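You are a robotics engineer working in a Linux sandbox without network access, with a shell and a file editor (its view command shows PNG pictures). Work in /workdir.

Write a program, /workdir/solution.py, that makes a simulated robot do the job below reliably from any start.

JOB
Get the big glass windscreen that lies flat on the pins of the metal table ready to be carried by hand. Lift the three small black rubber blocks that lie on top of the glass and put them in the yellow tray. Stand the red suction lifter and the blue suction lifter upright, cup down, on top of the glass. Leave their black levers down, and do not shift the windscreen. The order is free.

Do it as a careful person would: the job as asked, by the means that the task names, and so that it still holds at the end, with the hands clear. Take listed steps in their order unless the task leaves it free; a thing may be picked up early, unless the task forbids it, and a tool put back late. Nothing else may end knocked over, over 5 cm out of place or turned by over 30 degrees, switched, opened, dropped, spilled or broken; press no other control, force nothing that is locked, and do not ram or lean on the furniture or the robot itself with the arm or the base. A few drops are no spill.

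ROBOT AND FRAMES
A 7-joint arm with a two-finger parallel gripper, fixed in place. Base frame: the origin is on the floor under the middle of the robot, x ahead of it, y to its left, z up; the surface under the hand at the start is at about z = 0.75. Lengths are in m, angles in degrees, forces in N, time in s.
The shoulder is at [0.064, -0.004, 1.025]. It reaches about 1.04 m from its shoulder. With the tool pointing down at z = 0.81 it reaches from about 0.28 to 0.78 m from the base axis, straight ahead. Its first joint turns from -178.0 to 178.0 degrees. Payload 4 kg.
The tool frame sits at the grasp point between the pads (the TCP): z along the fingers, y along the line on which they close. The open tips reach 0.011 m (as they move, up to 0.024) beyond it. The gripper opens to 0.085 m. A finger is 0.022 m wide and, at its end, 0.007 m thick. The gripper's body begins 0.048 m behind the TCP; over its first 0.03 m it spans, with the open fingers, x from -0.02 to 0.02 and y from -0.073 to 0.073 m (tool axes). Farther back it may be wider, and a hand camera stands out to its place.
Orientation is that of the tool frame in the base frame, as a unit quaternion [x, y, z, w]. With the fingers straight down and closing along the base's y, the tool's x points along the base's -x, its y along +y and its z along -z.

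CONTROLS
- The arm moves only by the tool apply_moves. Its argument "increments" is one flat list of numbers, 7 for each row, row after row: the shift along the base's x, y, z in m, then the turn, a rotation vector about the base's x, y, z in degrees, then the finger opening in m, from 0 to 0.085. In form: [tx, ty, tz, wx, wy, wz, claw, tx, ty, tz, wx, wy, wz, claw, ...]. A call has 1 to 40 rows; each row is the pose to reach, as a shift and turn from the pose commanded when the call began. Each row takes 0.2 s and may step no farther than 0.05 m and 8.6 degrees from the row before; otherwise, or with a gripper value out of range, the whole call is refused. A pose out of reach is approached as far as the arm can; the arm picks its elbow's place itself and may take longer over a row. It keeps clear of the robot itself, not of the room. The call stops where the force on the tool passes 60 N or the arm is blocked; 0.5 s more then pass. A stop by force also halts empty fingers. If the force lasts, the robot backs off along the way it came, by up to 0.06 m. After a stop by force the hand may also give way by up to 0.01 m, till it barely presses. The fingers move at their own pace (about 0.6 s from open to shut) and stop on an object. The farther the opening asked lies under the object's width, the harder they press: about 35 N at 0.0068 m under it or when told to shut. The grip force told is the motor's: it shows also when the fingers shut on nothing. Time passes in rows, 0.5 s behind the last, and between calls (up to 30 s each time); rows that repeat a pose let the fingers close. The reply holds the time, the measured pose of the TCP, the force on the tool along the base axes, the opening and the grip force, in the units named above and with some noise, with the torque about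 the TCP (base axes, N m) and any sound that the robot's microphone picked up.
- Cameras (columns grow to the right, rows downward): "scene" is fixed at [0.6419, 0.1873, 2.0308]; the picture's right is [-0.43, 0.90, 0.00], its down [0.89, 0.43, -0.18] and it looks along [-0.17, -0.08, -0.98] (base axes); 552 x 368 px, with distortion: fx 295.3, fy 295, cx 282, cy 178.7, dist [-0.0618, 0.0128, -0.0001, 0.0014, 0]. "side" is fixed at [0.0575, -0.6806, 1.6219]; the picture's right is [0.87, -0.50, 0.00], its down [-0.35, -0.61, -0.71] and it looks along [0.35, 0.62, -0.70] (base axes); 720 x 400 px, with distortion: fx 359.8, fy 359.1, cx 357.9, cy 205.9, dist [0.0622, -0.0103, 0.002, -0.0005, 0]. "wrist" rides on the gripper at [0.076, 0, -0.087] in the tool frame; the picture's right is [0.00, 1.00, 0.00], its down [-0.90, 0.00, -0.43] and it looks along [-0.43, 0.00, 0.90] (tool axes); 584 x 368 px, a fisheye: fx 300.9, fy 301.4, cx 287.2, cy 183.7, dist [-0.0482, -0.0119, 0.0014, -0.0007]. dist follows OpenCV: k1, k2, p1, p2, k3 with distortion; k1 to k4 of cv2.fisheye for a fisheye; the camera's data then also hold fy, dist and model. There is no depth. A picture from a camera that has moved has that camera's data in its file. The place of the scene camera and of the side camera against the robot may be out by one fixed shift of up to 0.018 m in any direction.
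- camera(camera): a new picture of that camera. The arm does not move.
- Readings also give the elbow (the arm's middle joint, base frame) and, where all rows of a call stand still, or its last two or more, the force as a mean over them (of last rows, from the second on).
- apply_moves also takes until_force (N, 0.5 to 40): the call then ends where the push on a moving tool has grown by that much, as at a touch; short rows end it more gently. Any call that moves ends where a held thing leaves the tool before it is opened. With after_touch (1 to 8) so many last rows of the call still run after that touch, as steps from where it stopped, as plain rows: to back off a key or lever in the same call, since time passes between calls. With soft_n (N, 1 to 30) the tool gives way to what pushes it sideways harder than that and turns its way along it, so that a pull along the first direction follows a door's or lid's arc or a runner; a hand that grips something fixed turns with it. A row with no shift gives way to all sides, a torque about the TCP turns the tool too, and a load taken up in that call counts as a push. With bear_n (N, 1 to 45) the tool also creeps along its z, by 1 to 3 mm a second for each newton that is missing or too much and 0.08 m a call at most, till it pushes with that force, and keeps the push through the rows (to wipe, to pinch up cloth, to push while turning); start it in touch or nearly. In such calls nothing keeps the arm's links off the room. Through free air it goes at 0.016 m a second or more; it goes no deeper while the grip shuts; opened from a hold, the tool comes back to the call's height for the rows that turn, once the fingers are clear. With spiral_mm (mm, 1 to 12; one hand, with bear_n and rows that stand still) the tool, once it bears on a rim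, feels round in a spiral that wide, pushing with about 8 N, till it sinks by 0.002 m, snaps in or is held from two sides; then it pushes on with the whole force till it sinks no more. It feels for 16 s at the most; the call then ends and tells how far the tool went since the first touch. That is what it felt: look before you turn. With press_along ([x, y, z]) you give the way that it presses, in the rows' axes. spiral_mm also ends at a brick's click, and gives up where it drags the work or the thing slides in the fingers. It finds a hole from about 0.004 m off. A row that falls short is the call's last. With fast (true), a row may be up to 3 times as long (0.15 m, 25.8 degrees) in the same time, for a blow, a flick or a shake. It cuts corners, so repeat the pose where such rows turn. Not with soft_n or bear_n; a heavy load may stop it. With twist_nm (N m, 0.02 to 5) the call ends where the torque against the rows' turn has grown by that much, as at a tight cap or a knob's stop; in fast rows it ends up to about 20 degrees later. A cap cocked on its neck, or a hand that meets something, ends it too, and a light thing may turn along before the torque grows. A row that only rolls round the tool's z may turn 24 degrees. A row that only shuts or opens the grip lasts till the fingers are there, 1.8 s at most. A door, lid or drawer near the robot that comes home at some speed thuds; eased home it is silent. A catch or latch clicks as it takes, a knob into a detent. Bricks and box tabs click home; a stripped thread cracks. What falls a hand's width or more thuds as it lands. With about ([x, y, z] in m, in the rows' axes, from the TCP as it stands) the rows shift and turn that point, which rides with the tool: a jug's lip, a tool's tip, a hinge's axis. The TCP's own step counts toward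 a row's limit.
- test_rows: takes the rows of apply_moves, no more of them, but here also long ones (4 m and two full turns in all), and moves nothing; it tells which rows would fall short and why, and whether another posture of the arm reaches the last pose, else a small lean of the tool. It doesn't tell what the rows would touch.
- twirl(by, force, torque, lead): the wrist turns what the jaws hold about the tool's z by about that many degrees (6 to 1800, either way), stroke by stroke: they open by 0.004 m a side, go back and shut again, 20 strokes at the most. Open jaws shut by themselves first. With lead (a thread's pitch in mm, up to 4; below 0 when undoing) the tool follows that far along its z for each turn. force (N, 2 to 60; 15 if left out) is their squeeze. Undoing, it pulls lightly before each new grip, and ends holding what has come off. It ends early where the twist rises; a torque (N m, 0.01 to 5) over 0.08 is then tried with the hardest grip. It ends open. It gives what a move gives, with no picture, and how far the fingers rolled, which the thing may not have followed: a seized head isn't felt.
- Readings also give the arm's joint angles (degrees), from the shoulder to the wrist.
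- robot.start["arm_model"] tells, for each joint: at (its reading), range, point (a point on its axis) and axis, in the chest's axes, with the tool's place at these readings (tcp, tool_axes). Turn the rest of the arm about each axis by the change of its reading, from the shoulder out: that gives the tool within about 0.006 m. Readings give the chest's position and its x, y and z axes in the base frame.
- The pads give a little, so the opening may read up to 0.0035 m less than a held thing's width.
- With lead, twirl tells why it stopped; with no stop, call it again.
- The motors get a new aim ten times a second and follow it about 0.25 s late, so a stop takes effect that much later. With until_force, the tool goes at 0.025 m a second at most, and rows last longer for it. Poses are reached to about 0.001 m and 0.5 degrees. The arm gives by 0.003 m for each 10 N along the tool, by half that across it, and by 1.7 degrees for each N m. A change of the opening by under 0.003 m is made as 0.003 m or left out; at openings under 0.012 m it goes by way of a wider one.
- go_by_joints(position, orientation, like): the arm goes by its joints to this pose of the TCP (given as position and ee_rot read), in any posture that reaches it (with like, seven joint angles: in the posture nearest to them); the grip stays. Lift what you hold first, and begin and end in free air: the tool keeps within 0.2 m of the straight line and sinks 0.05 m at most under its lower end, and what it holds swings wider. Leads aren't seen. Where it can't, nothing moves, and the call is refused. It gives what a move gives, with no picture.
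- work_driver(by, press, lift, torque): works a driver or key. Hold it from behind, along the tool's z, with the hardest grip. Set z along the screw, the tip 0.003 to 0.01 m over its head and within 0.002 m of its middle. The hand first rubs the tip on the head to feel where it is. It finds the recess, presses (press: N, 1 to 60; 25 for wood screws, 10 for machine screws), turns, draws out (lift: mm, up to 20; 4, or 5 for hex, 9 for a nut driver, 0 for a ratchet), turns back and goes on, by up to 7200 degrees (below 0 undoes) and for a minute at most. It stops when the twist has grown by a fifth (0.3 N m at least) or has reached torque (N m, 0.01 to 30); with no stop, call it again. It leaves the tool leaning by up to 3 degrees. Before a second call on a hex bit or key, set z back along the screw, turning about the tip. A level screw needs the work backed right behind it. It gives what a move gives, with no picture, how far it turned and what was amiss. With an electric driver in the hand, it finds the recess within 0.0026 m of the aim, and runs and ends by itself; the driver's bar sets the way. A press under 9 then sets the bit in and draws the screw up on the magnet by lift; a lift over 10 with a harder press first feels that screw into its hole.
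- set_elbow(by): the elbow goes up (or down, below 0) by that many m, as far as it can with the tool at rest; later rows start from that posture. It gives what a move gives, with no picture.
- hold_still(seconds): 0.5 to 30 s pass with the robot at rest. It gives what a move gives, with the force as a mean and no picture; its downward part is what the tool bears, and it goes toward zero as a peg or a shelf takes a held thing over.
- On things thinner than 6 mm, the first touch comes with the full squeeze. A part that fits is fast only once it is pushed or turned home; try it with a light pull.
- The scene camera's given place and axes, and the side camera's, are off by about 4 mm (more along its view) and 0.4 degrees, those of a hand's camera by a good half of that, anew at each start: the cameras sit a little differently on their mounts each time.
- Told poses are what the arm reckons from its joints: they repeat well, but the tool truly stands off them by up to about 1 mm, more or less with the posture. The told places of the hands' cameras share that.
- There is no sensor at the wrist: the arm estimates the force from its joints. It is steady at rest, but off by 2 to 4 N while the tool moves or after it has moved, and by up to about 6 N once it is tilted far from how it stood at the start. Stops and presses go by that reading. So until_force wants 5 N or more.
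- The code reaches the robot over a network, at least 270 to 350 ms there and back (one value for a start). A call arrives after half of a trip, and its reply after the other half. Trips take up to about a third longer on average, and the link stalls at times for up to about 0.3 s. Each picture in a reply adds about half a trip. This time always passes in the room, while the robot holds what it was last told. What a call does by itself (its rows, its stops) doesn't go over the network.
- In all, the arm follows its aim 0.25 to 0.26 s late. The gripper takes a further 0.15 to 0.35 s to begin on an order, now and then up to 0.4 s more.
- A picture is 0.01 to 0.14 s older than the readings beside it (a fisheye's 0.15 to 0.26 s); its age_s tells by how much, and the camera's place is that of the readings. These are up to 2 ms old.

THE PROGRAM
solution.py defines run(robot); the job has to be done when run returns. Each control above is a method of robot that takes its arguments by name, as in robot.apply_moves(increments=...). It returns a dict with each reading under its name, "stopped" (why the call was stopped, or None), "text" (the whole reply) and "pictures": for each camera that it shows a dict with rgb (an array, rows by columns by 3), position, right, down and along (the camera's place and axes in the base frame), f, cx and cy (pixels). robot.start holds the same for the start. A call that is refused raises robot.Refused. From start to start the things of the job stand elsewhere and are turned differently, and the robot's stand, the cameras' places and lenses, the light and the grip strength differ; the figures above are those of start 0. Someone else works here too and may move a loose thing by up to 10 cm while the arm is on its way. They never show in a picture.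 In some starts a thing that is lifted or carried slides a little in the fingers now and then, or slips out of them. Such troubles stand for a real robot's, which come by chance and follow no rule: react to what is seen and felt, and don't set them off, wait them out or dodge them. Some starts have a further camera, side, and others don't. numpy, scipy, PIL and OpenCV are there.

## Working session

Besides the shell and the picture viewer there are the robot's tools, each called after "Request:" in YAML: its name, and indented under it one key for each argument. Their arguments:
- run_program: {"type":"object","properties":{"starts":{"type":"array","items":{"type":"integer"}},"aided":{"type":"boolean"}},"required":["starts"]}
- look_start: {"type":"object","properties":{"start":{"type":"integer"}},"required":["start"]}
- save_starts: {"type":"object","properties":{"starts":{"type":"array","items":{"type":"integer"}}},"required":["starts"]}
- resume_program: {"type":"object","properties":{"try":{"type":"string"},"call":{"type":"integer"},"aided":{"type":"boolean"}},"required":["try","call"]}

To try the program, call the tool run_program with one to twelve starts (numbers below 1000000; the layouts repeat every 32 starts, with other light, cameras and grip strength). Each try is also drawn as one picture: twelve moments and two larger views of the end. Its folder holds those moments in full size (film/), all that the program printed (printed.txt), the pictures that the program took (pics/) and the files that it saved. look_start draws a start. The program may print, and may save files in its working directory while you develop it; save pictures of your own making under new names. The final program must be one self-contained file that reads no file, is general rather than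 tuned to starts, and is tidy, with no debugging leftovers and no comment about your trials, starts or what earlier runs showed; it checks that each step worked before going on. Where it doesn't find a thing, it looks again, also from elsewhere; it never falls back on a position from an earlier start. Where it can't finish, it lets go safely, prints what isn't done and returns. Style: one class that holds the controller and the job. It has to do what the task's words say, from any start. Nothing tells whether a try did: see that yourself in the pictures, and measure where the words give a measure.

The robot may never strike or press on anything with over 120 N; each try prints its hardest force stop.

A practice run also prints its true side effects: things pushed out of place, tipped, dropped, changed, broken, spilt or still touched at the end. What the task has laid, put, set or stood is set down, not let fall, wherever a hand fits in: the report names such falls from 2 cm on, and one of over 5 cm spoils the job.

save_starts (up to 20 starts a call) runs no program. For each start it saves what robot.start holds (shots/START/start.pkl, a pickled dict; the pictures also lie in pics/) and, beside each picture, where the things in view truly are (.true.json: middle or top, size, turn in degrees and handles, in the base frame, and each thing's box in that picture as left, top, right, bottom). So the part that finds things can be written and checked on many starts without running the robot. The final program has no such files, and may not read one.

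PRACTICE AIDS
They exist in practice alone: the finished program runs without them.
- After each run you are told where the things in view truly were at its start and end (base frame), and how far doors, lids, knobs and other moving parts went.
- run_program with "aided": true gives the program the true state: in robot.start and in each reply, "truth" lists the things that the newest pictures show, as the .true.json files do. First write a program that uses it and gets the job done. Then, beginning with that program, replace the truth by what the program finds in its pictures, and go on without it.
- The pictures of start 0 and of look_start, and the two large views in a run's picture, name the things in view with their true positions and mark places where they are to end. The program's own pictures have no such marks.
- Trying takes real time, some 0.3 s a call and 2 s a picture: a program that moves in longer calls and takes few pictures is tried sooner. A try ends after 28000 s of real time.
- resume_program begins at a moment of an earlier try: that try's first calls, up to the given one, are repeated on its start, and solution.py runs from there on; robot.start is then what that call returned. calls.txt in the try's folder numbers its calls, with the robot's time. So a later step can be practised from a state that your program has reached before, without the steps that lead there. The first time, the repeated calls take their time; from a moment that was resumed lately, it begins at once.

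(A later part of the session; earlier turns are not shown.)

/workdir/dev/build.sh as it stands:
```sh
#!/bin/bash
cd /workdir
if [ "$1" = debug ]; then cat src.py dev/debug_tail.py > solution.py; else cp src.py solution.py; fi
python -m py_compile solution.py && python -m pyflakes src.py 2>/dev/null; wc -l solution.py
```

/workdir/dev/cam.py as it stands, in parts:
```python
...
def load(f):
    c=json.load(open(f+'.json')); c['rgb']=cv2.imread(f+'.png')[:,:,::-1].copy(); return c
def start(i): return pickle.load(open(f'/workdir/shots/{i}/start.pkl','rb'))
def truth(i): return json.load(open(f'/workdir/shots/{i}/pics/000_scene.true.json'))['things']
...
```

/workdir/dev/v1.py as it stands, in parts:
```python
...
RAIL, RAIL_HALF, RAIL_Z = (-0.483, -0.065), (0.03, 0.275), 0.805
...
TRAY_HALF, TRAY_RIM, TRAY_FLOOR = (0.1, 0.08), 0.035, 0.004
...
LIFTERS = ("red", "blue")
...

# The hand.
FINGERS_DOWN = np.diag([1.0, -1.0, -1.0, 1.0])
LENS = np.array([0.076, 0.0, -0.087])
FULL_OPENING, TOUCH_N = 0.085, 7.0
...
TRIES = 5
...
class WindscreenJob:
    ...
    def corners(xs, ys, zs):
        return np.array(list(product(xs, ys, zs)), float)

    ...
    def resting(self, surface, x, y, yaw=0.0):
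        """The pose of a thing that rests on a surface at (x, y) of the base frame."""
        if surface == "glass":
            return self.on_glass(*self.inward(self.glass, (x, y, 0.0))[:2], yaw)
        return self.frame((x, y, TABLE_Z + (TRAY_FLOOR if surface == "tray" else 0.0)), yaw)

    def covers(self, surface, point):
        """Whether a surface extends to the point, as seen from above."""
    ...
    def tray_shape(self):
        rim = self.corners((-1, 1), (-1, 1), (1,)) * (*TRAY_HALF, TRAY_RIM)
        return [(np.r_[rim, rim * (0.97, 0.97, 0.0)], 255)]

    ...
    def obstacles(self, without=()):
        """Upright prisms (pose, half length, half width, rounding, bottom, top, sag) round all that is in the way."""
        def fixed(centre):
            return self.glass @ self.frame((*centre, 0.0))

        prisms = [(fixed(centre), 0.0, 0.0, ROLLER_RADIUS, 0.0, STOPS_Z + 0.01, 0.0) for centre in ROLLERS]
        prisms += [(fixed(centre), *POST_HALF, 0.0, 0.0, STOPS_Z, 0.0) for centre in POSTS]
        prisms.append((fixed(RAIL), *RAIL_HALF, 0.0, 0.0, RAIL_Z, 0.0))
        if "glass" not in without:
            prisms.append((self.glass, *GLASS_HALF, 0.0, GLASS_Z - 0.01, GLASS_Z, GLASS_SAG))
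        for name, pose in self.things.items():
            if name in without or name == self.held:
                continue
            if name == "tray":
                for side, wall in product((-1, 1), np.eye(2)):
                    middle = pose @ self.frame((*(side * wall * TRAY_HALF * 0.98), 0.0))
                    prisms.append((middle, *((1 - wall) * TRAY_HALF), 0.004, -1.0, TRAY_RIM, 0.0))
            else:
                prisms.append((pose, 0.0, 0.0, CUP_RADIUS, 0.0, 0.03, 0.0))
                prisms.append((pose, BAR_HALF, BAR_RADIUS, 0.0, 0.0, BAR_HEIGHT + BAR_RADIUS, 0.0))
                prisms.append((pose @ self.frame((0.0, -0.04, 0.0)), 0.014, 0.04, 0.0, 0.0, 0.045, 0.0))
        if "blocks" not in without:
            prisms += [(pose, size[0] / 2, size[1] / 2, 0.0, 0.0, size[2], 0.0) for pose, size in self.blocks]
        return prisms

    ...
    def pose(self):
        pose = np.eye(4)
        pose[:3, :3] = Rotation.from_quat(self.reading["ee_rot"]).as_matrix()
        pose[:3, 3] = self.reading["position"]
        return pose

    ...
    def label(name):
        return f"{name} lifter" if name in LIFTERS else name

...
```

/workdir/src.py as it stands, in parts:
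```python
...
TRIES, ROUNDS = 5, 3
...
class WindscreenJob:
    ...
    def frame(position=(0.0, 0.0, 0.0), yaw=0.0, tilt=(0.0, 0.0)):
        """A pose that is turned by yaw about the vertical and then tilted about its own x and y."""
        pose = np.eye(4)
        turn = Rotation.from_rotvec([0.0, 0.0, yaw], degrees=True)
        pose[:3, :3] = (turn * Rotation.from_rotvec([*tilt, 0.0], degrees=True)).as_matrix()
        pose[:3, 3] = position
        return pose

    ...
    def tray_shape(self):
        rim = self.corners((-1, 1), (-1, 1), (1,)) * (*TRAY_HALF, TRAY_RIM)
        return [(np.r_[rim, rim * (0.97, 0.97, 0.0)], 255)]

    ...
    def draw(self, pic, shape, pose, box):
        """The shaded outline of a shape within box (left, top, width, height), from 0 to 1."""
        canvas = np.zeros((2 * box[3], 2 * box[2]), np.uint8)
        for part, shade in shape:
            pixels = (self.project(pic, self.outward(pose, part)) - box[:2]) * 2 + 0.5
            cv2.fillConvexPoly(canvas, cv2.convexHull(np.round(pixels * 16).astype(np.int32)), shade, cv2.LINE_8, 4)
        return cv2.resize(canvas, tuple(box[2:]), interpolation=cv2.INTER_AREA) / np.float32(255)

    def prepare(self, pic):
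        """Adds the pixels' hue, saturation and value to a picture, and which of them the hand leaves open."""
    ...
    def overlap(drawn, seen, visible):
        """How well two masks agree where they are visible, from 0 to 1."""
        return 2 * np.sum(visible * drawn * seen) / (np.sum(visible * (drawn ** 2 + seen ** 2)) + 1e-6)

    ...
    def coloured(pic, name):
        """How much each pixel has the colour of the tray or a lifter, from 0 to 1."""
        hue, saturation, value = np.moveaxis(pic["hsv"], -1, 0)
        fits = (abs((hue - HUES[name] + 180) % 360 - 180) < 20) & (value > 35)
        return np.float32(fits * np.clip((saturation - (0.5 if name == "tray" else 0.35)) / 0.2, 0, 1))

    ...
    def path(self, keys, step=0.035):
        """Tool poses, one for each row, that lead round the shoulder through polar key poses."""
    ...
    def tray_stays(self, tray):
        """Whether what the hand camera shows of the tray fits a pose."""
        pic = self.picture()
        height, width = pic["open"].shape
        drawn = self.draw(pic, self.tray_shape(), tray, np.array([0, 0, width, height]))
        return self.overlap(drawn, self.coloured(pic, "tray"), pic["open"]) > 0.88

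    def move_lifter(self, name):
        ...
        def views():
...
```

View /tmp/g.png

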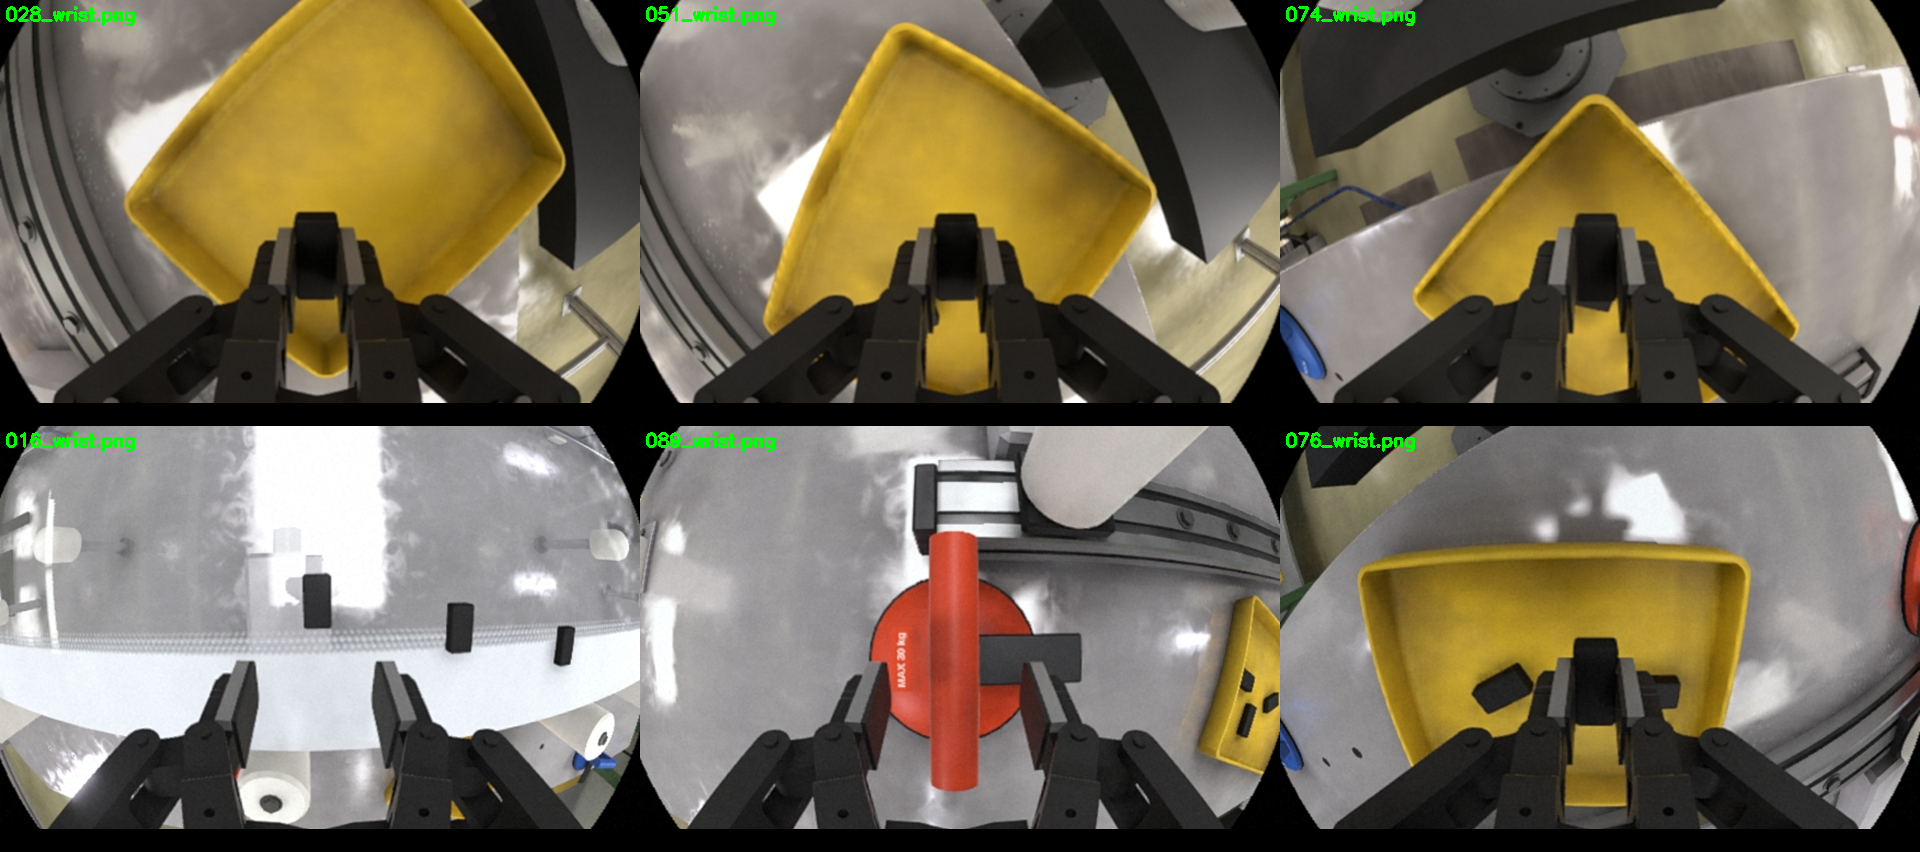

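```bash
cd /workdir && ls runs/005_start2/film | head -20; python - <<'EOF'
import cv2,numpy as np
ims=[]
for k in (0,2,4,27):
    im=cv2.imread(f'shots/{k}/pics/000_side.png') 
    if im is None: continue
    ims.append(cv2.resize(im[:, :480],None,fx=2,fy=2,interpolation=cv2.INTER_CUBIC)[:800,:960])
    print(k,im.shape)
h=min(i.shape[0] for i in ims)
ims=[i[:h] for i in ims]
while len(ims)<4: ims.append(ims[0]*0)
cv2.imwrite('/tmp/g.png',np.vstack([np.hstack(ims[:2]),np.hstack(ims[2:4])]))
EOF
```

```text
00_0s.png
01_56s.png
02_111s.png
03_185s.png
04_303s.png
05_473s.png
06_734s.png
07_911s.png
08_1126s.png
09_1389s.png
10_1719s.png
11_2063s.png
0 (400, 720, 3)
2 (400, 720, 3)
4 (400, 720, 3)
27 (400, 720, 3)
```

View /tmp/g.png

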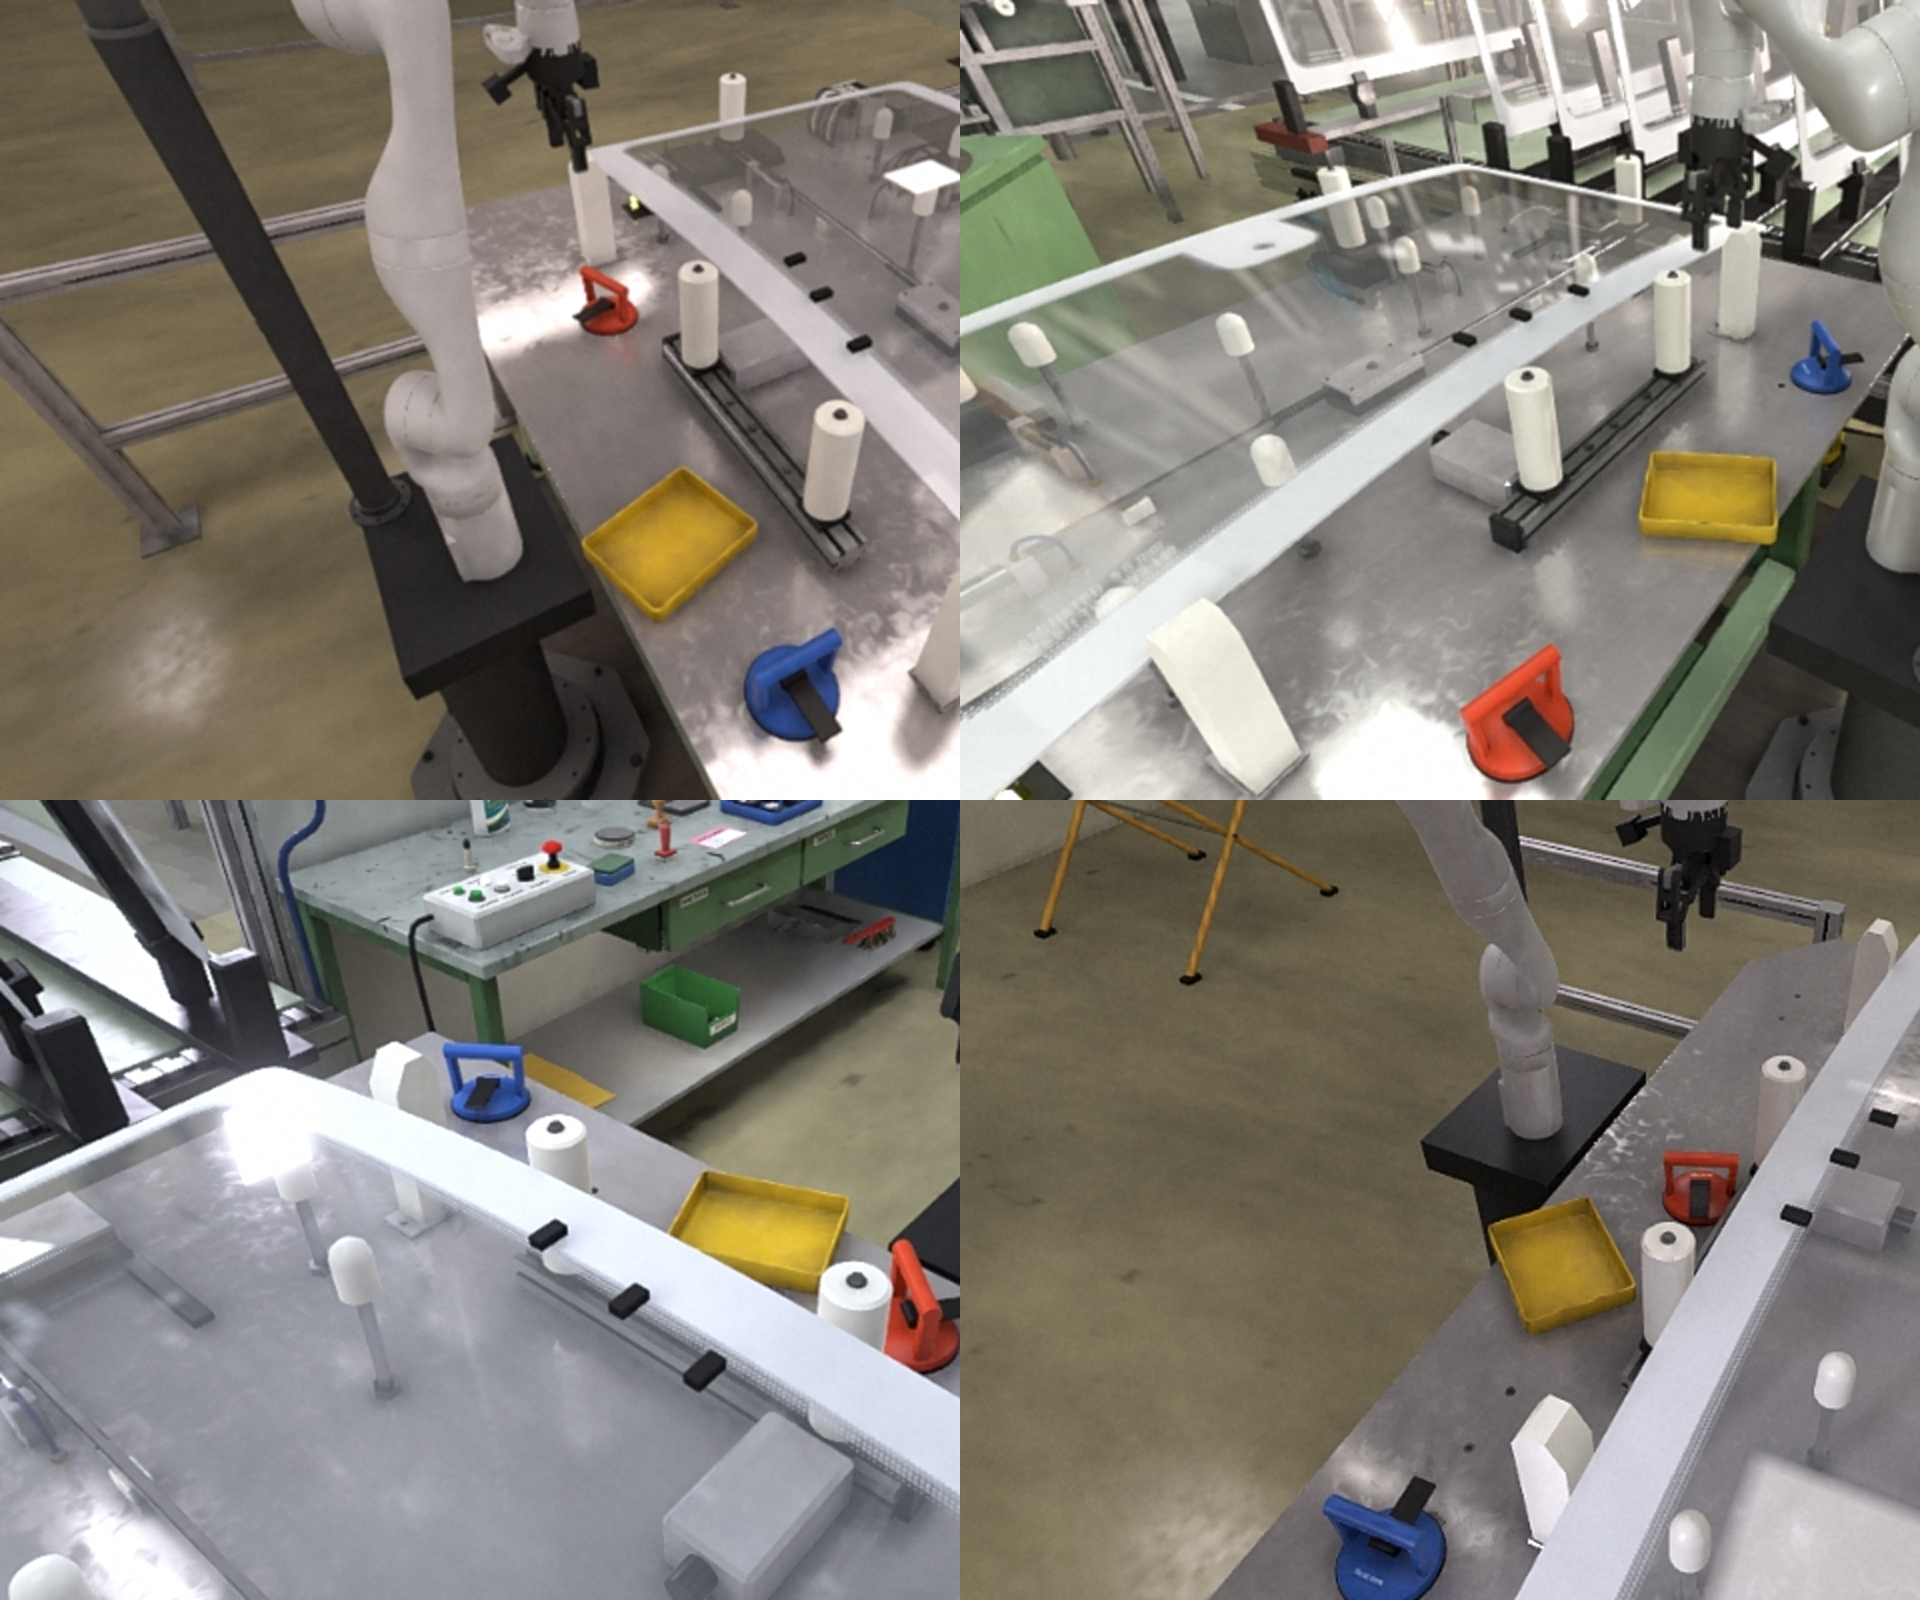

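```bash
cd /workdir && cat > dev/ed.py <<'EOF'
class Ed:
    def __init__(s,f='/workdir/src.py'): s.f=f; s.s=open(f).read()
    def rep(s,a,b,n=1):
        assert s.s.count(a)==n,(s.s.count(a),a); s.s=s.s.replace(a,b)
    def between(s,a,b,new):
        i=s.s.index(a); j=s.s.index(b,i) if b else len(s.s); s.s=s.s[:i]+new+s.s[j:]
    def save(s): open(s.f,'w').write(s.s)
EOF
cat > dev/rp.py <<'EOF'
"""Replay helper: pictures of a run with the readings that go with them."""
import sys,re,glob,json,ast; sys.path.insert(0,'/workdir'); sys.path.insert(0,'/workdir/dev')
from cam import *
import src as S
from scipy.spatial.transform import Rotation
np.set_printoptions(suppress=True,linewidth=200,precision=4)
class R:
    class Refused(Exception): pass
def job(i):
    r=R(); r.start=start(i%32); J=S.WindscreenJob(r)
    W=[t for t in truth(i%32) if 'windscreen' in t['name']][0]['centre']; J.glass=J.frame((*W[:2],0)); return J
def setpose(J,T,opening=None):
    J.reading=dict(J.reading,position=T[:3,3].tolist(),ee_rot=Rotation.from_matrix(T[:3,:3]).as_quat().tolist())
    if opening is not None: J.reading['opening']=opening
def wrist(J,f,opening):
    c=load(f); C=np.array([c['right'],c['down'],c['along']]).T
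    s=J.robot.start; w=s['pictures']['wrist']; R0=Rotation.from_quat(s['ee_rot']).as_matrix()
    A=R0.T@np.array([w['right'],w['down'],w['along']]).T; l=R0.T@(np.array(w['position'])-s['position'])
    T=np.eye(4); T[:3,:3]=Rotation.from_matrix(C@A.T).as_matrix(); T[:3,3]=np.array(c['position'])-T[:3,:3]@l
    setpose(J,T,opening); return J.prepare(c)
EOF
cat > dev/t4.py <<'EOF'
from rp import *
for k,fs,tr in ((2,('028','051','074'),(0.339,0.0711,27.0)),(3,('028','052','076'),(0.378,-0.0148,65.2))):
    J=job(k)
    for f in fs:
        pic=wrist(J,f'/workdir/runs/005_start{k}/pics/{f}_wrist',0.0163); h,w=pic['open'].shape
        vis=pic['open']*(pic['hsv'][...,2]>70)
        out=[]
        for d in (0,0.01,0.02,0.04,0.08):
            o=[J.overlap(J.draw(pic,J.tray_shape(),J.frame((tr[0]+d*np.cos(a),tr[1]+d*np.sin(a),0.75),tr[2]),np.array([0,0,w,h])),J.coloured(pic,'tray'),vis) for a in np.arange(8)*np.pi/4]
            out.append(f'{d}: {min(o):.2f}-{max(o):.2f}')
        print(k,f,out, np.percentile(pic['hsv'][...,2][J.coloured(pic,'tray')>0.5],[1,5,50]))
EOF
cd dev && python t4.py
```

```text
2 028 ['0: 0.94-0.94', '0.01: 0.90-0.96', '0.02: 0.84-0.96', '0.04: 0.72-0.91', '0.08: 0.44-0.80'] [ 79.1185 109.9175 170.4829]
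2 051 ['0: 0.93-0.93', '0.01: 0.85-0.97', '0.02: 0.77-0.94', '0.04: 0.57-0.87', '0.08: 0.21-0.79'] [ 64.966  109.0587 179.0807]
2 074 ['0: 0.89-0.89', '0.01: 0.75-0.97', '0.02: 0.58-0.91', '0.04: 0.31-0.78', '0.08: 0.15-0.63'] [ 68.9313 100.2037 167.1427]
3 028 ['0: 0.93-0.93', '0.01: 0.89-0.95', '0.02: 0.83-0.94', '0.04: 0.70-0.89', '0.08: 0.45-0.77'] [ 76.0677 108.3285 180.2838]
3 052 ['0: 0.94-0.94', '0.01: 0.93-0.94', '0.02: 0.88-0.94', '0.04: 0.77-0.92', '0.08: 0.57-0.72'] [ 75.5087 105.3689 161.5008]
3 076 ['0: 0.92-0.92', '0.01: 0.85-0.96', '0.02: 0.76-0.91', '0.04: 0.55-0.82', '0.08: 0.13-0.61'] [ 74.0168 104.1567 152.6304]
```

```bash
cd /workdir/dev && cat > t5.py <<'EOF'
from rp import *
out=[]
for k,fs,tr in ((2,('025','028','074'),(0.335,0.070,26.0)),(3,('025','028','076'),(0.375,-0.014,65))):
    J=job(k)
    for f in fs:
        pic=wrist(J,f'/workdir/runs/005_start{k}/pics/{f}_wrist',0.0163); h,w=pic['open'].shape
        d=J.draw(pic,J.tray_shape(),J.frame((*tr[:2],0.75),tr[2]),np.array([0,0,w,h]))
        im=pic['rgb'][:,:,::-1].copy(); 
        cs,_=cv2.findContours(np.uint8(d>0.5),cv2.RETR_LIST,cv2.CHAIN_APPROX_NONE); cv2.drawContours(im,cs,-1,(0,0,255),1)
        cs,_=cv2.findContours(np.uint8(pic['open']>0.5),cv2.RETR_LIST,cv2.CHAIN_APPROX_NONE); cv2.drawContours(im,cs,-1,(0,255,0),1)
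        cs,_=cv2.findContours(np.uint8(J.coloured(pic,'tray')>0.5),cv2.RETR_LIST,cv2.CHAIN_APPROX_NONE); cv2.drawContours(im,cs,-1,(255,0,0),1)
        out.append(im)
cv2.imwrite('/tmp/g.png',np.vstack([np.hstack(out[:3]),np.hstack(out[3:])]))
print([t for t in truth(2) if 'tray' in t['name']])
EOF
python t5.py
```

```text
[{'name': 'kit tray', 'top': [0.335, 0.07, 0.754], 'size': [0.192, 0.152], 'yaw': 26.0}, {'name': 'kit tray', 'centre': [0.335, 0.07, 0.767], 'size': [0.2, 0.16, 0.035], 'yaw': 26.0, 'tilt': 0, 'foot_top_z': [0.75, 0.785], 'box': [248, 119, 301, 175]}]
```

View /tmp/g.png

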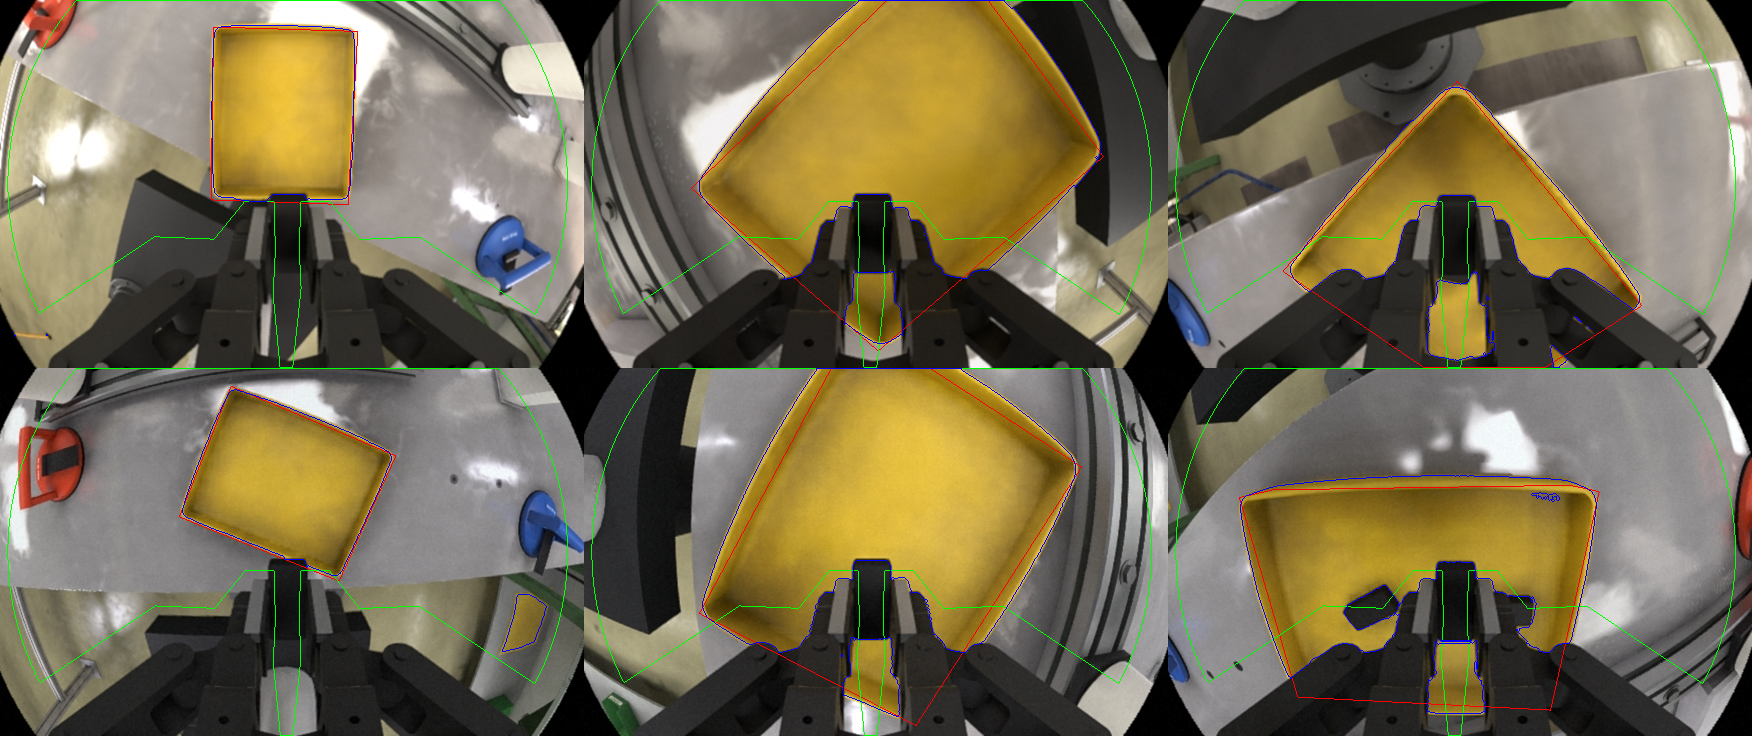

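```bash
cd /workdir/dev && python - <<'EOF'
from ed import Ed
e=Ed()
e.rep('''        rim = self.corners((-1, 1), (-1, 1), (1,)) * (*TRAY_HALF, TRAY_RIM)
''','''        edge = np.linspace(-0.93, 0.93, 9)
        rim = np.r_[self.corners(edge, (-1, 1), (1,)), self.corners((-1, 1), edge, (1,))] * (*TRAY_HALF, TRAY_RIM)
''')
e.rep('''        prisms.append((fixed(RAIL), *RAIL_HALF, 0.0, 0.0, RAIL_Z, 0.0))
''','''        prisms.append((fixed(RAIL), *RAIL_HALF, 0.0, 0.0, RAIL_Z, 0.0))
        prisms.append((self.frame(self.shoulder), 0.0, 0.0, COLUMN_RADIUS, -1.0, COLUMN_RADIUS, 0.0))
''')
e.rep('''# The hand.
''','''# The robot.
COLUMN_RADIUS = 0.07
''')
e.rep('''        return self.overlap(drawn, self.coloured(pic, "tray"), pic["open"]) > 0.88
''','''        return self.overlap(drawn, self.coloured(pic, "tray"), pic["open"] * (pic["hsv"][..., 2] > 70)) > 0.9
''')
e.save()
EOF
python t4.py
```

```text
2 028 ['0: 0.98-0.98', '0.01: 0.94-0.99', '0.02: 0.89-0.96', '0.04: 0.76-0.91', '0.08: 0.45-0.81'] [ 79.1185 109.9175 170.4829]
2 051 ['0: 0.97-0.97', '0.01: 0.89-0.96', '0.02: 0.80-0.90', '0.04: 0.59-0.85', '0.08: 0.21-0.78'] [ 64.966  109.0587 179.0807]
2 074 ['0: 0.94-0.94', '0.01: 0.78-0.95', '0.02: 0.61-0.87', '0.04: 0.32-0.73', '0.08: 0.15-0.59'] [ 68.9313 100.2037 167.1427]
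3 028 ['0: 0.98-0.98', '0.01: 0.92-0.98', '0.02: 0.87-0.95', '0.04: 0.74-0.89', '0.08: 0.45-0.77'] [ 76.0677 108.3285 180.2838]
3 052 ['0: 0.98-0.98', '0.01: 0.93-1.00', '0.02: 0.88-0.98', '0.04: 0.78-0.92', '0.08: 0.56-0.74'] [ 75.5087 105.3689 161.5008]
3 076 ['0: 0.95-0.95', '0.01: 0.87-0.96', '0.02: 0.77-0.91', '0.04: 0.55-0.80', '0.08: 0.12-0.59'] [ 74.0168 104.1567 152.6304]
```

```bash
cd /workdir/dev && python - <<'EOF'
from ed import Ed
e=Ed()
e.rep('''(pic["hsv"][..., 2] > 70)) > 0.9
''','''(pic["hsv"][..., 2] > 70)) > 0.86
''')
e.rep('''                held, self.held, self.load, self.lost_at = self.held, None, None, self.pose[:3, 3]
                raise RuntimeError(f"the {self.label(held)} slipped out of the fingers")
''','''                self.lose()
''')
e.rep('''    def slide(self,''','''    def lose(self):
        """Notes where a thing that left the fingers is likely to lie, and raises the setback."""
        name, self.held, self.load, self.grip = self.held, None, None, FULL_OPENING / 2
        point = self.pose[:3, 3]
        below = self.resting("glass" if self.covers("glass", point) else "table", *point[:2])
        if name in LIFTERS:
            self.things[name] = below
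        else:
            self.lost_block = below
        raise RuntimeError(f"the {self.label(name)} slipped out of the fingers")

    def slide(self,''')
e.rep('''        self.lost_at = None                 # where the hand was when a thing last slipped out of it
''','''        self.lost_block = None              # where a block that slipped out of the fingers is likely to lie
''')
e.rep('''        if self.lost_at is not None:
            surface = "glass" if self.covers("glass", self.lost_at) else "table"
            views.insert(0, (self.resting(surface, *self.lost_at[:2]), (0.08, 0.08), 0.33))
            self.lost_at = None
''','''        if self.lost_block is not None:
            views.insert(0, (self.lost_block, (0.08, 0.08), 0.33))
            self.lost_block = None
''')
e.rep('''        origin = self.pose
        for _ in range(TRIES):''','''        origin = self.pose
        for _ in range(ROUNDS):''')
e.rep("TRIES, ROUNDS = 5, 3","TRIES, ROUNDS = 4, 3")
e.rep("        for looks in range(TRIES):","        for looks in range(2 * TRIES):")
e.save()
EOF
./build.sh debug
```

```text
990 solution.py
```

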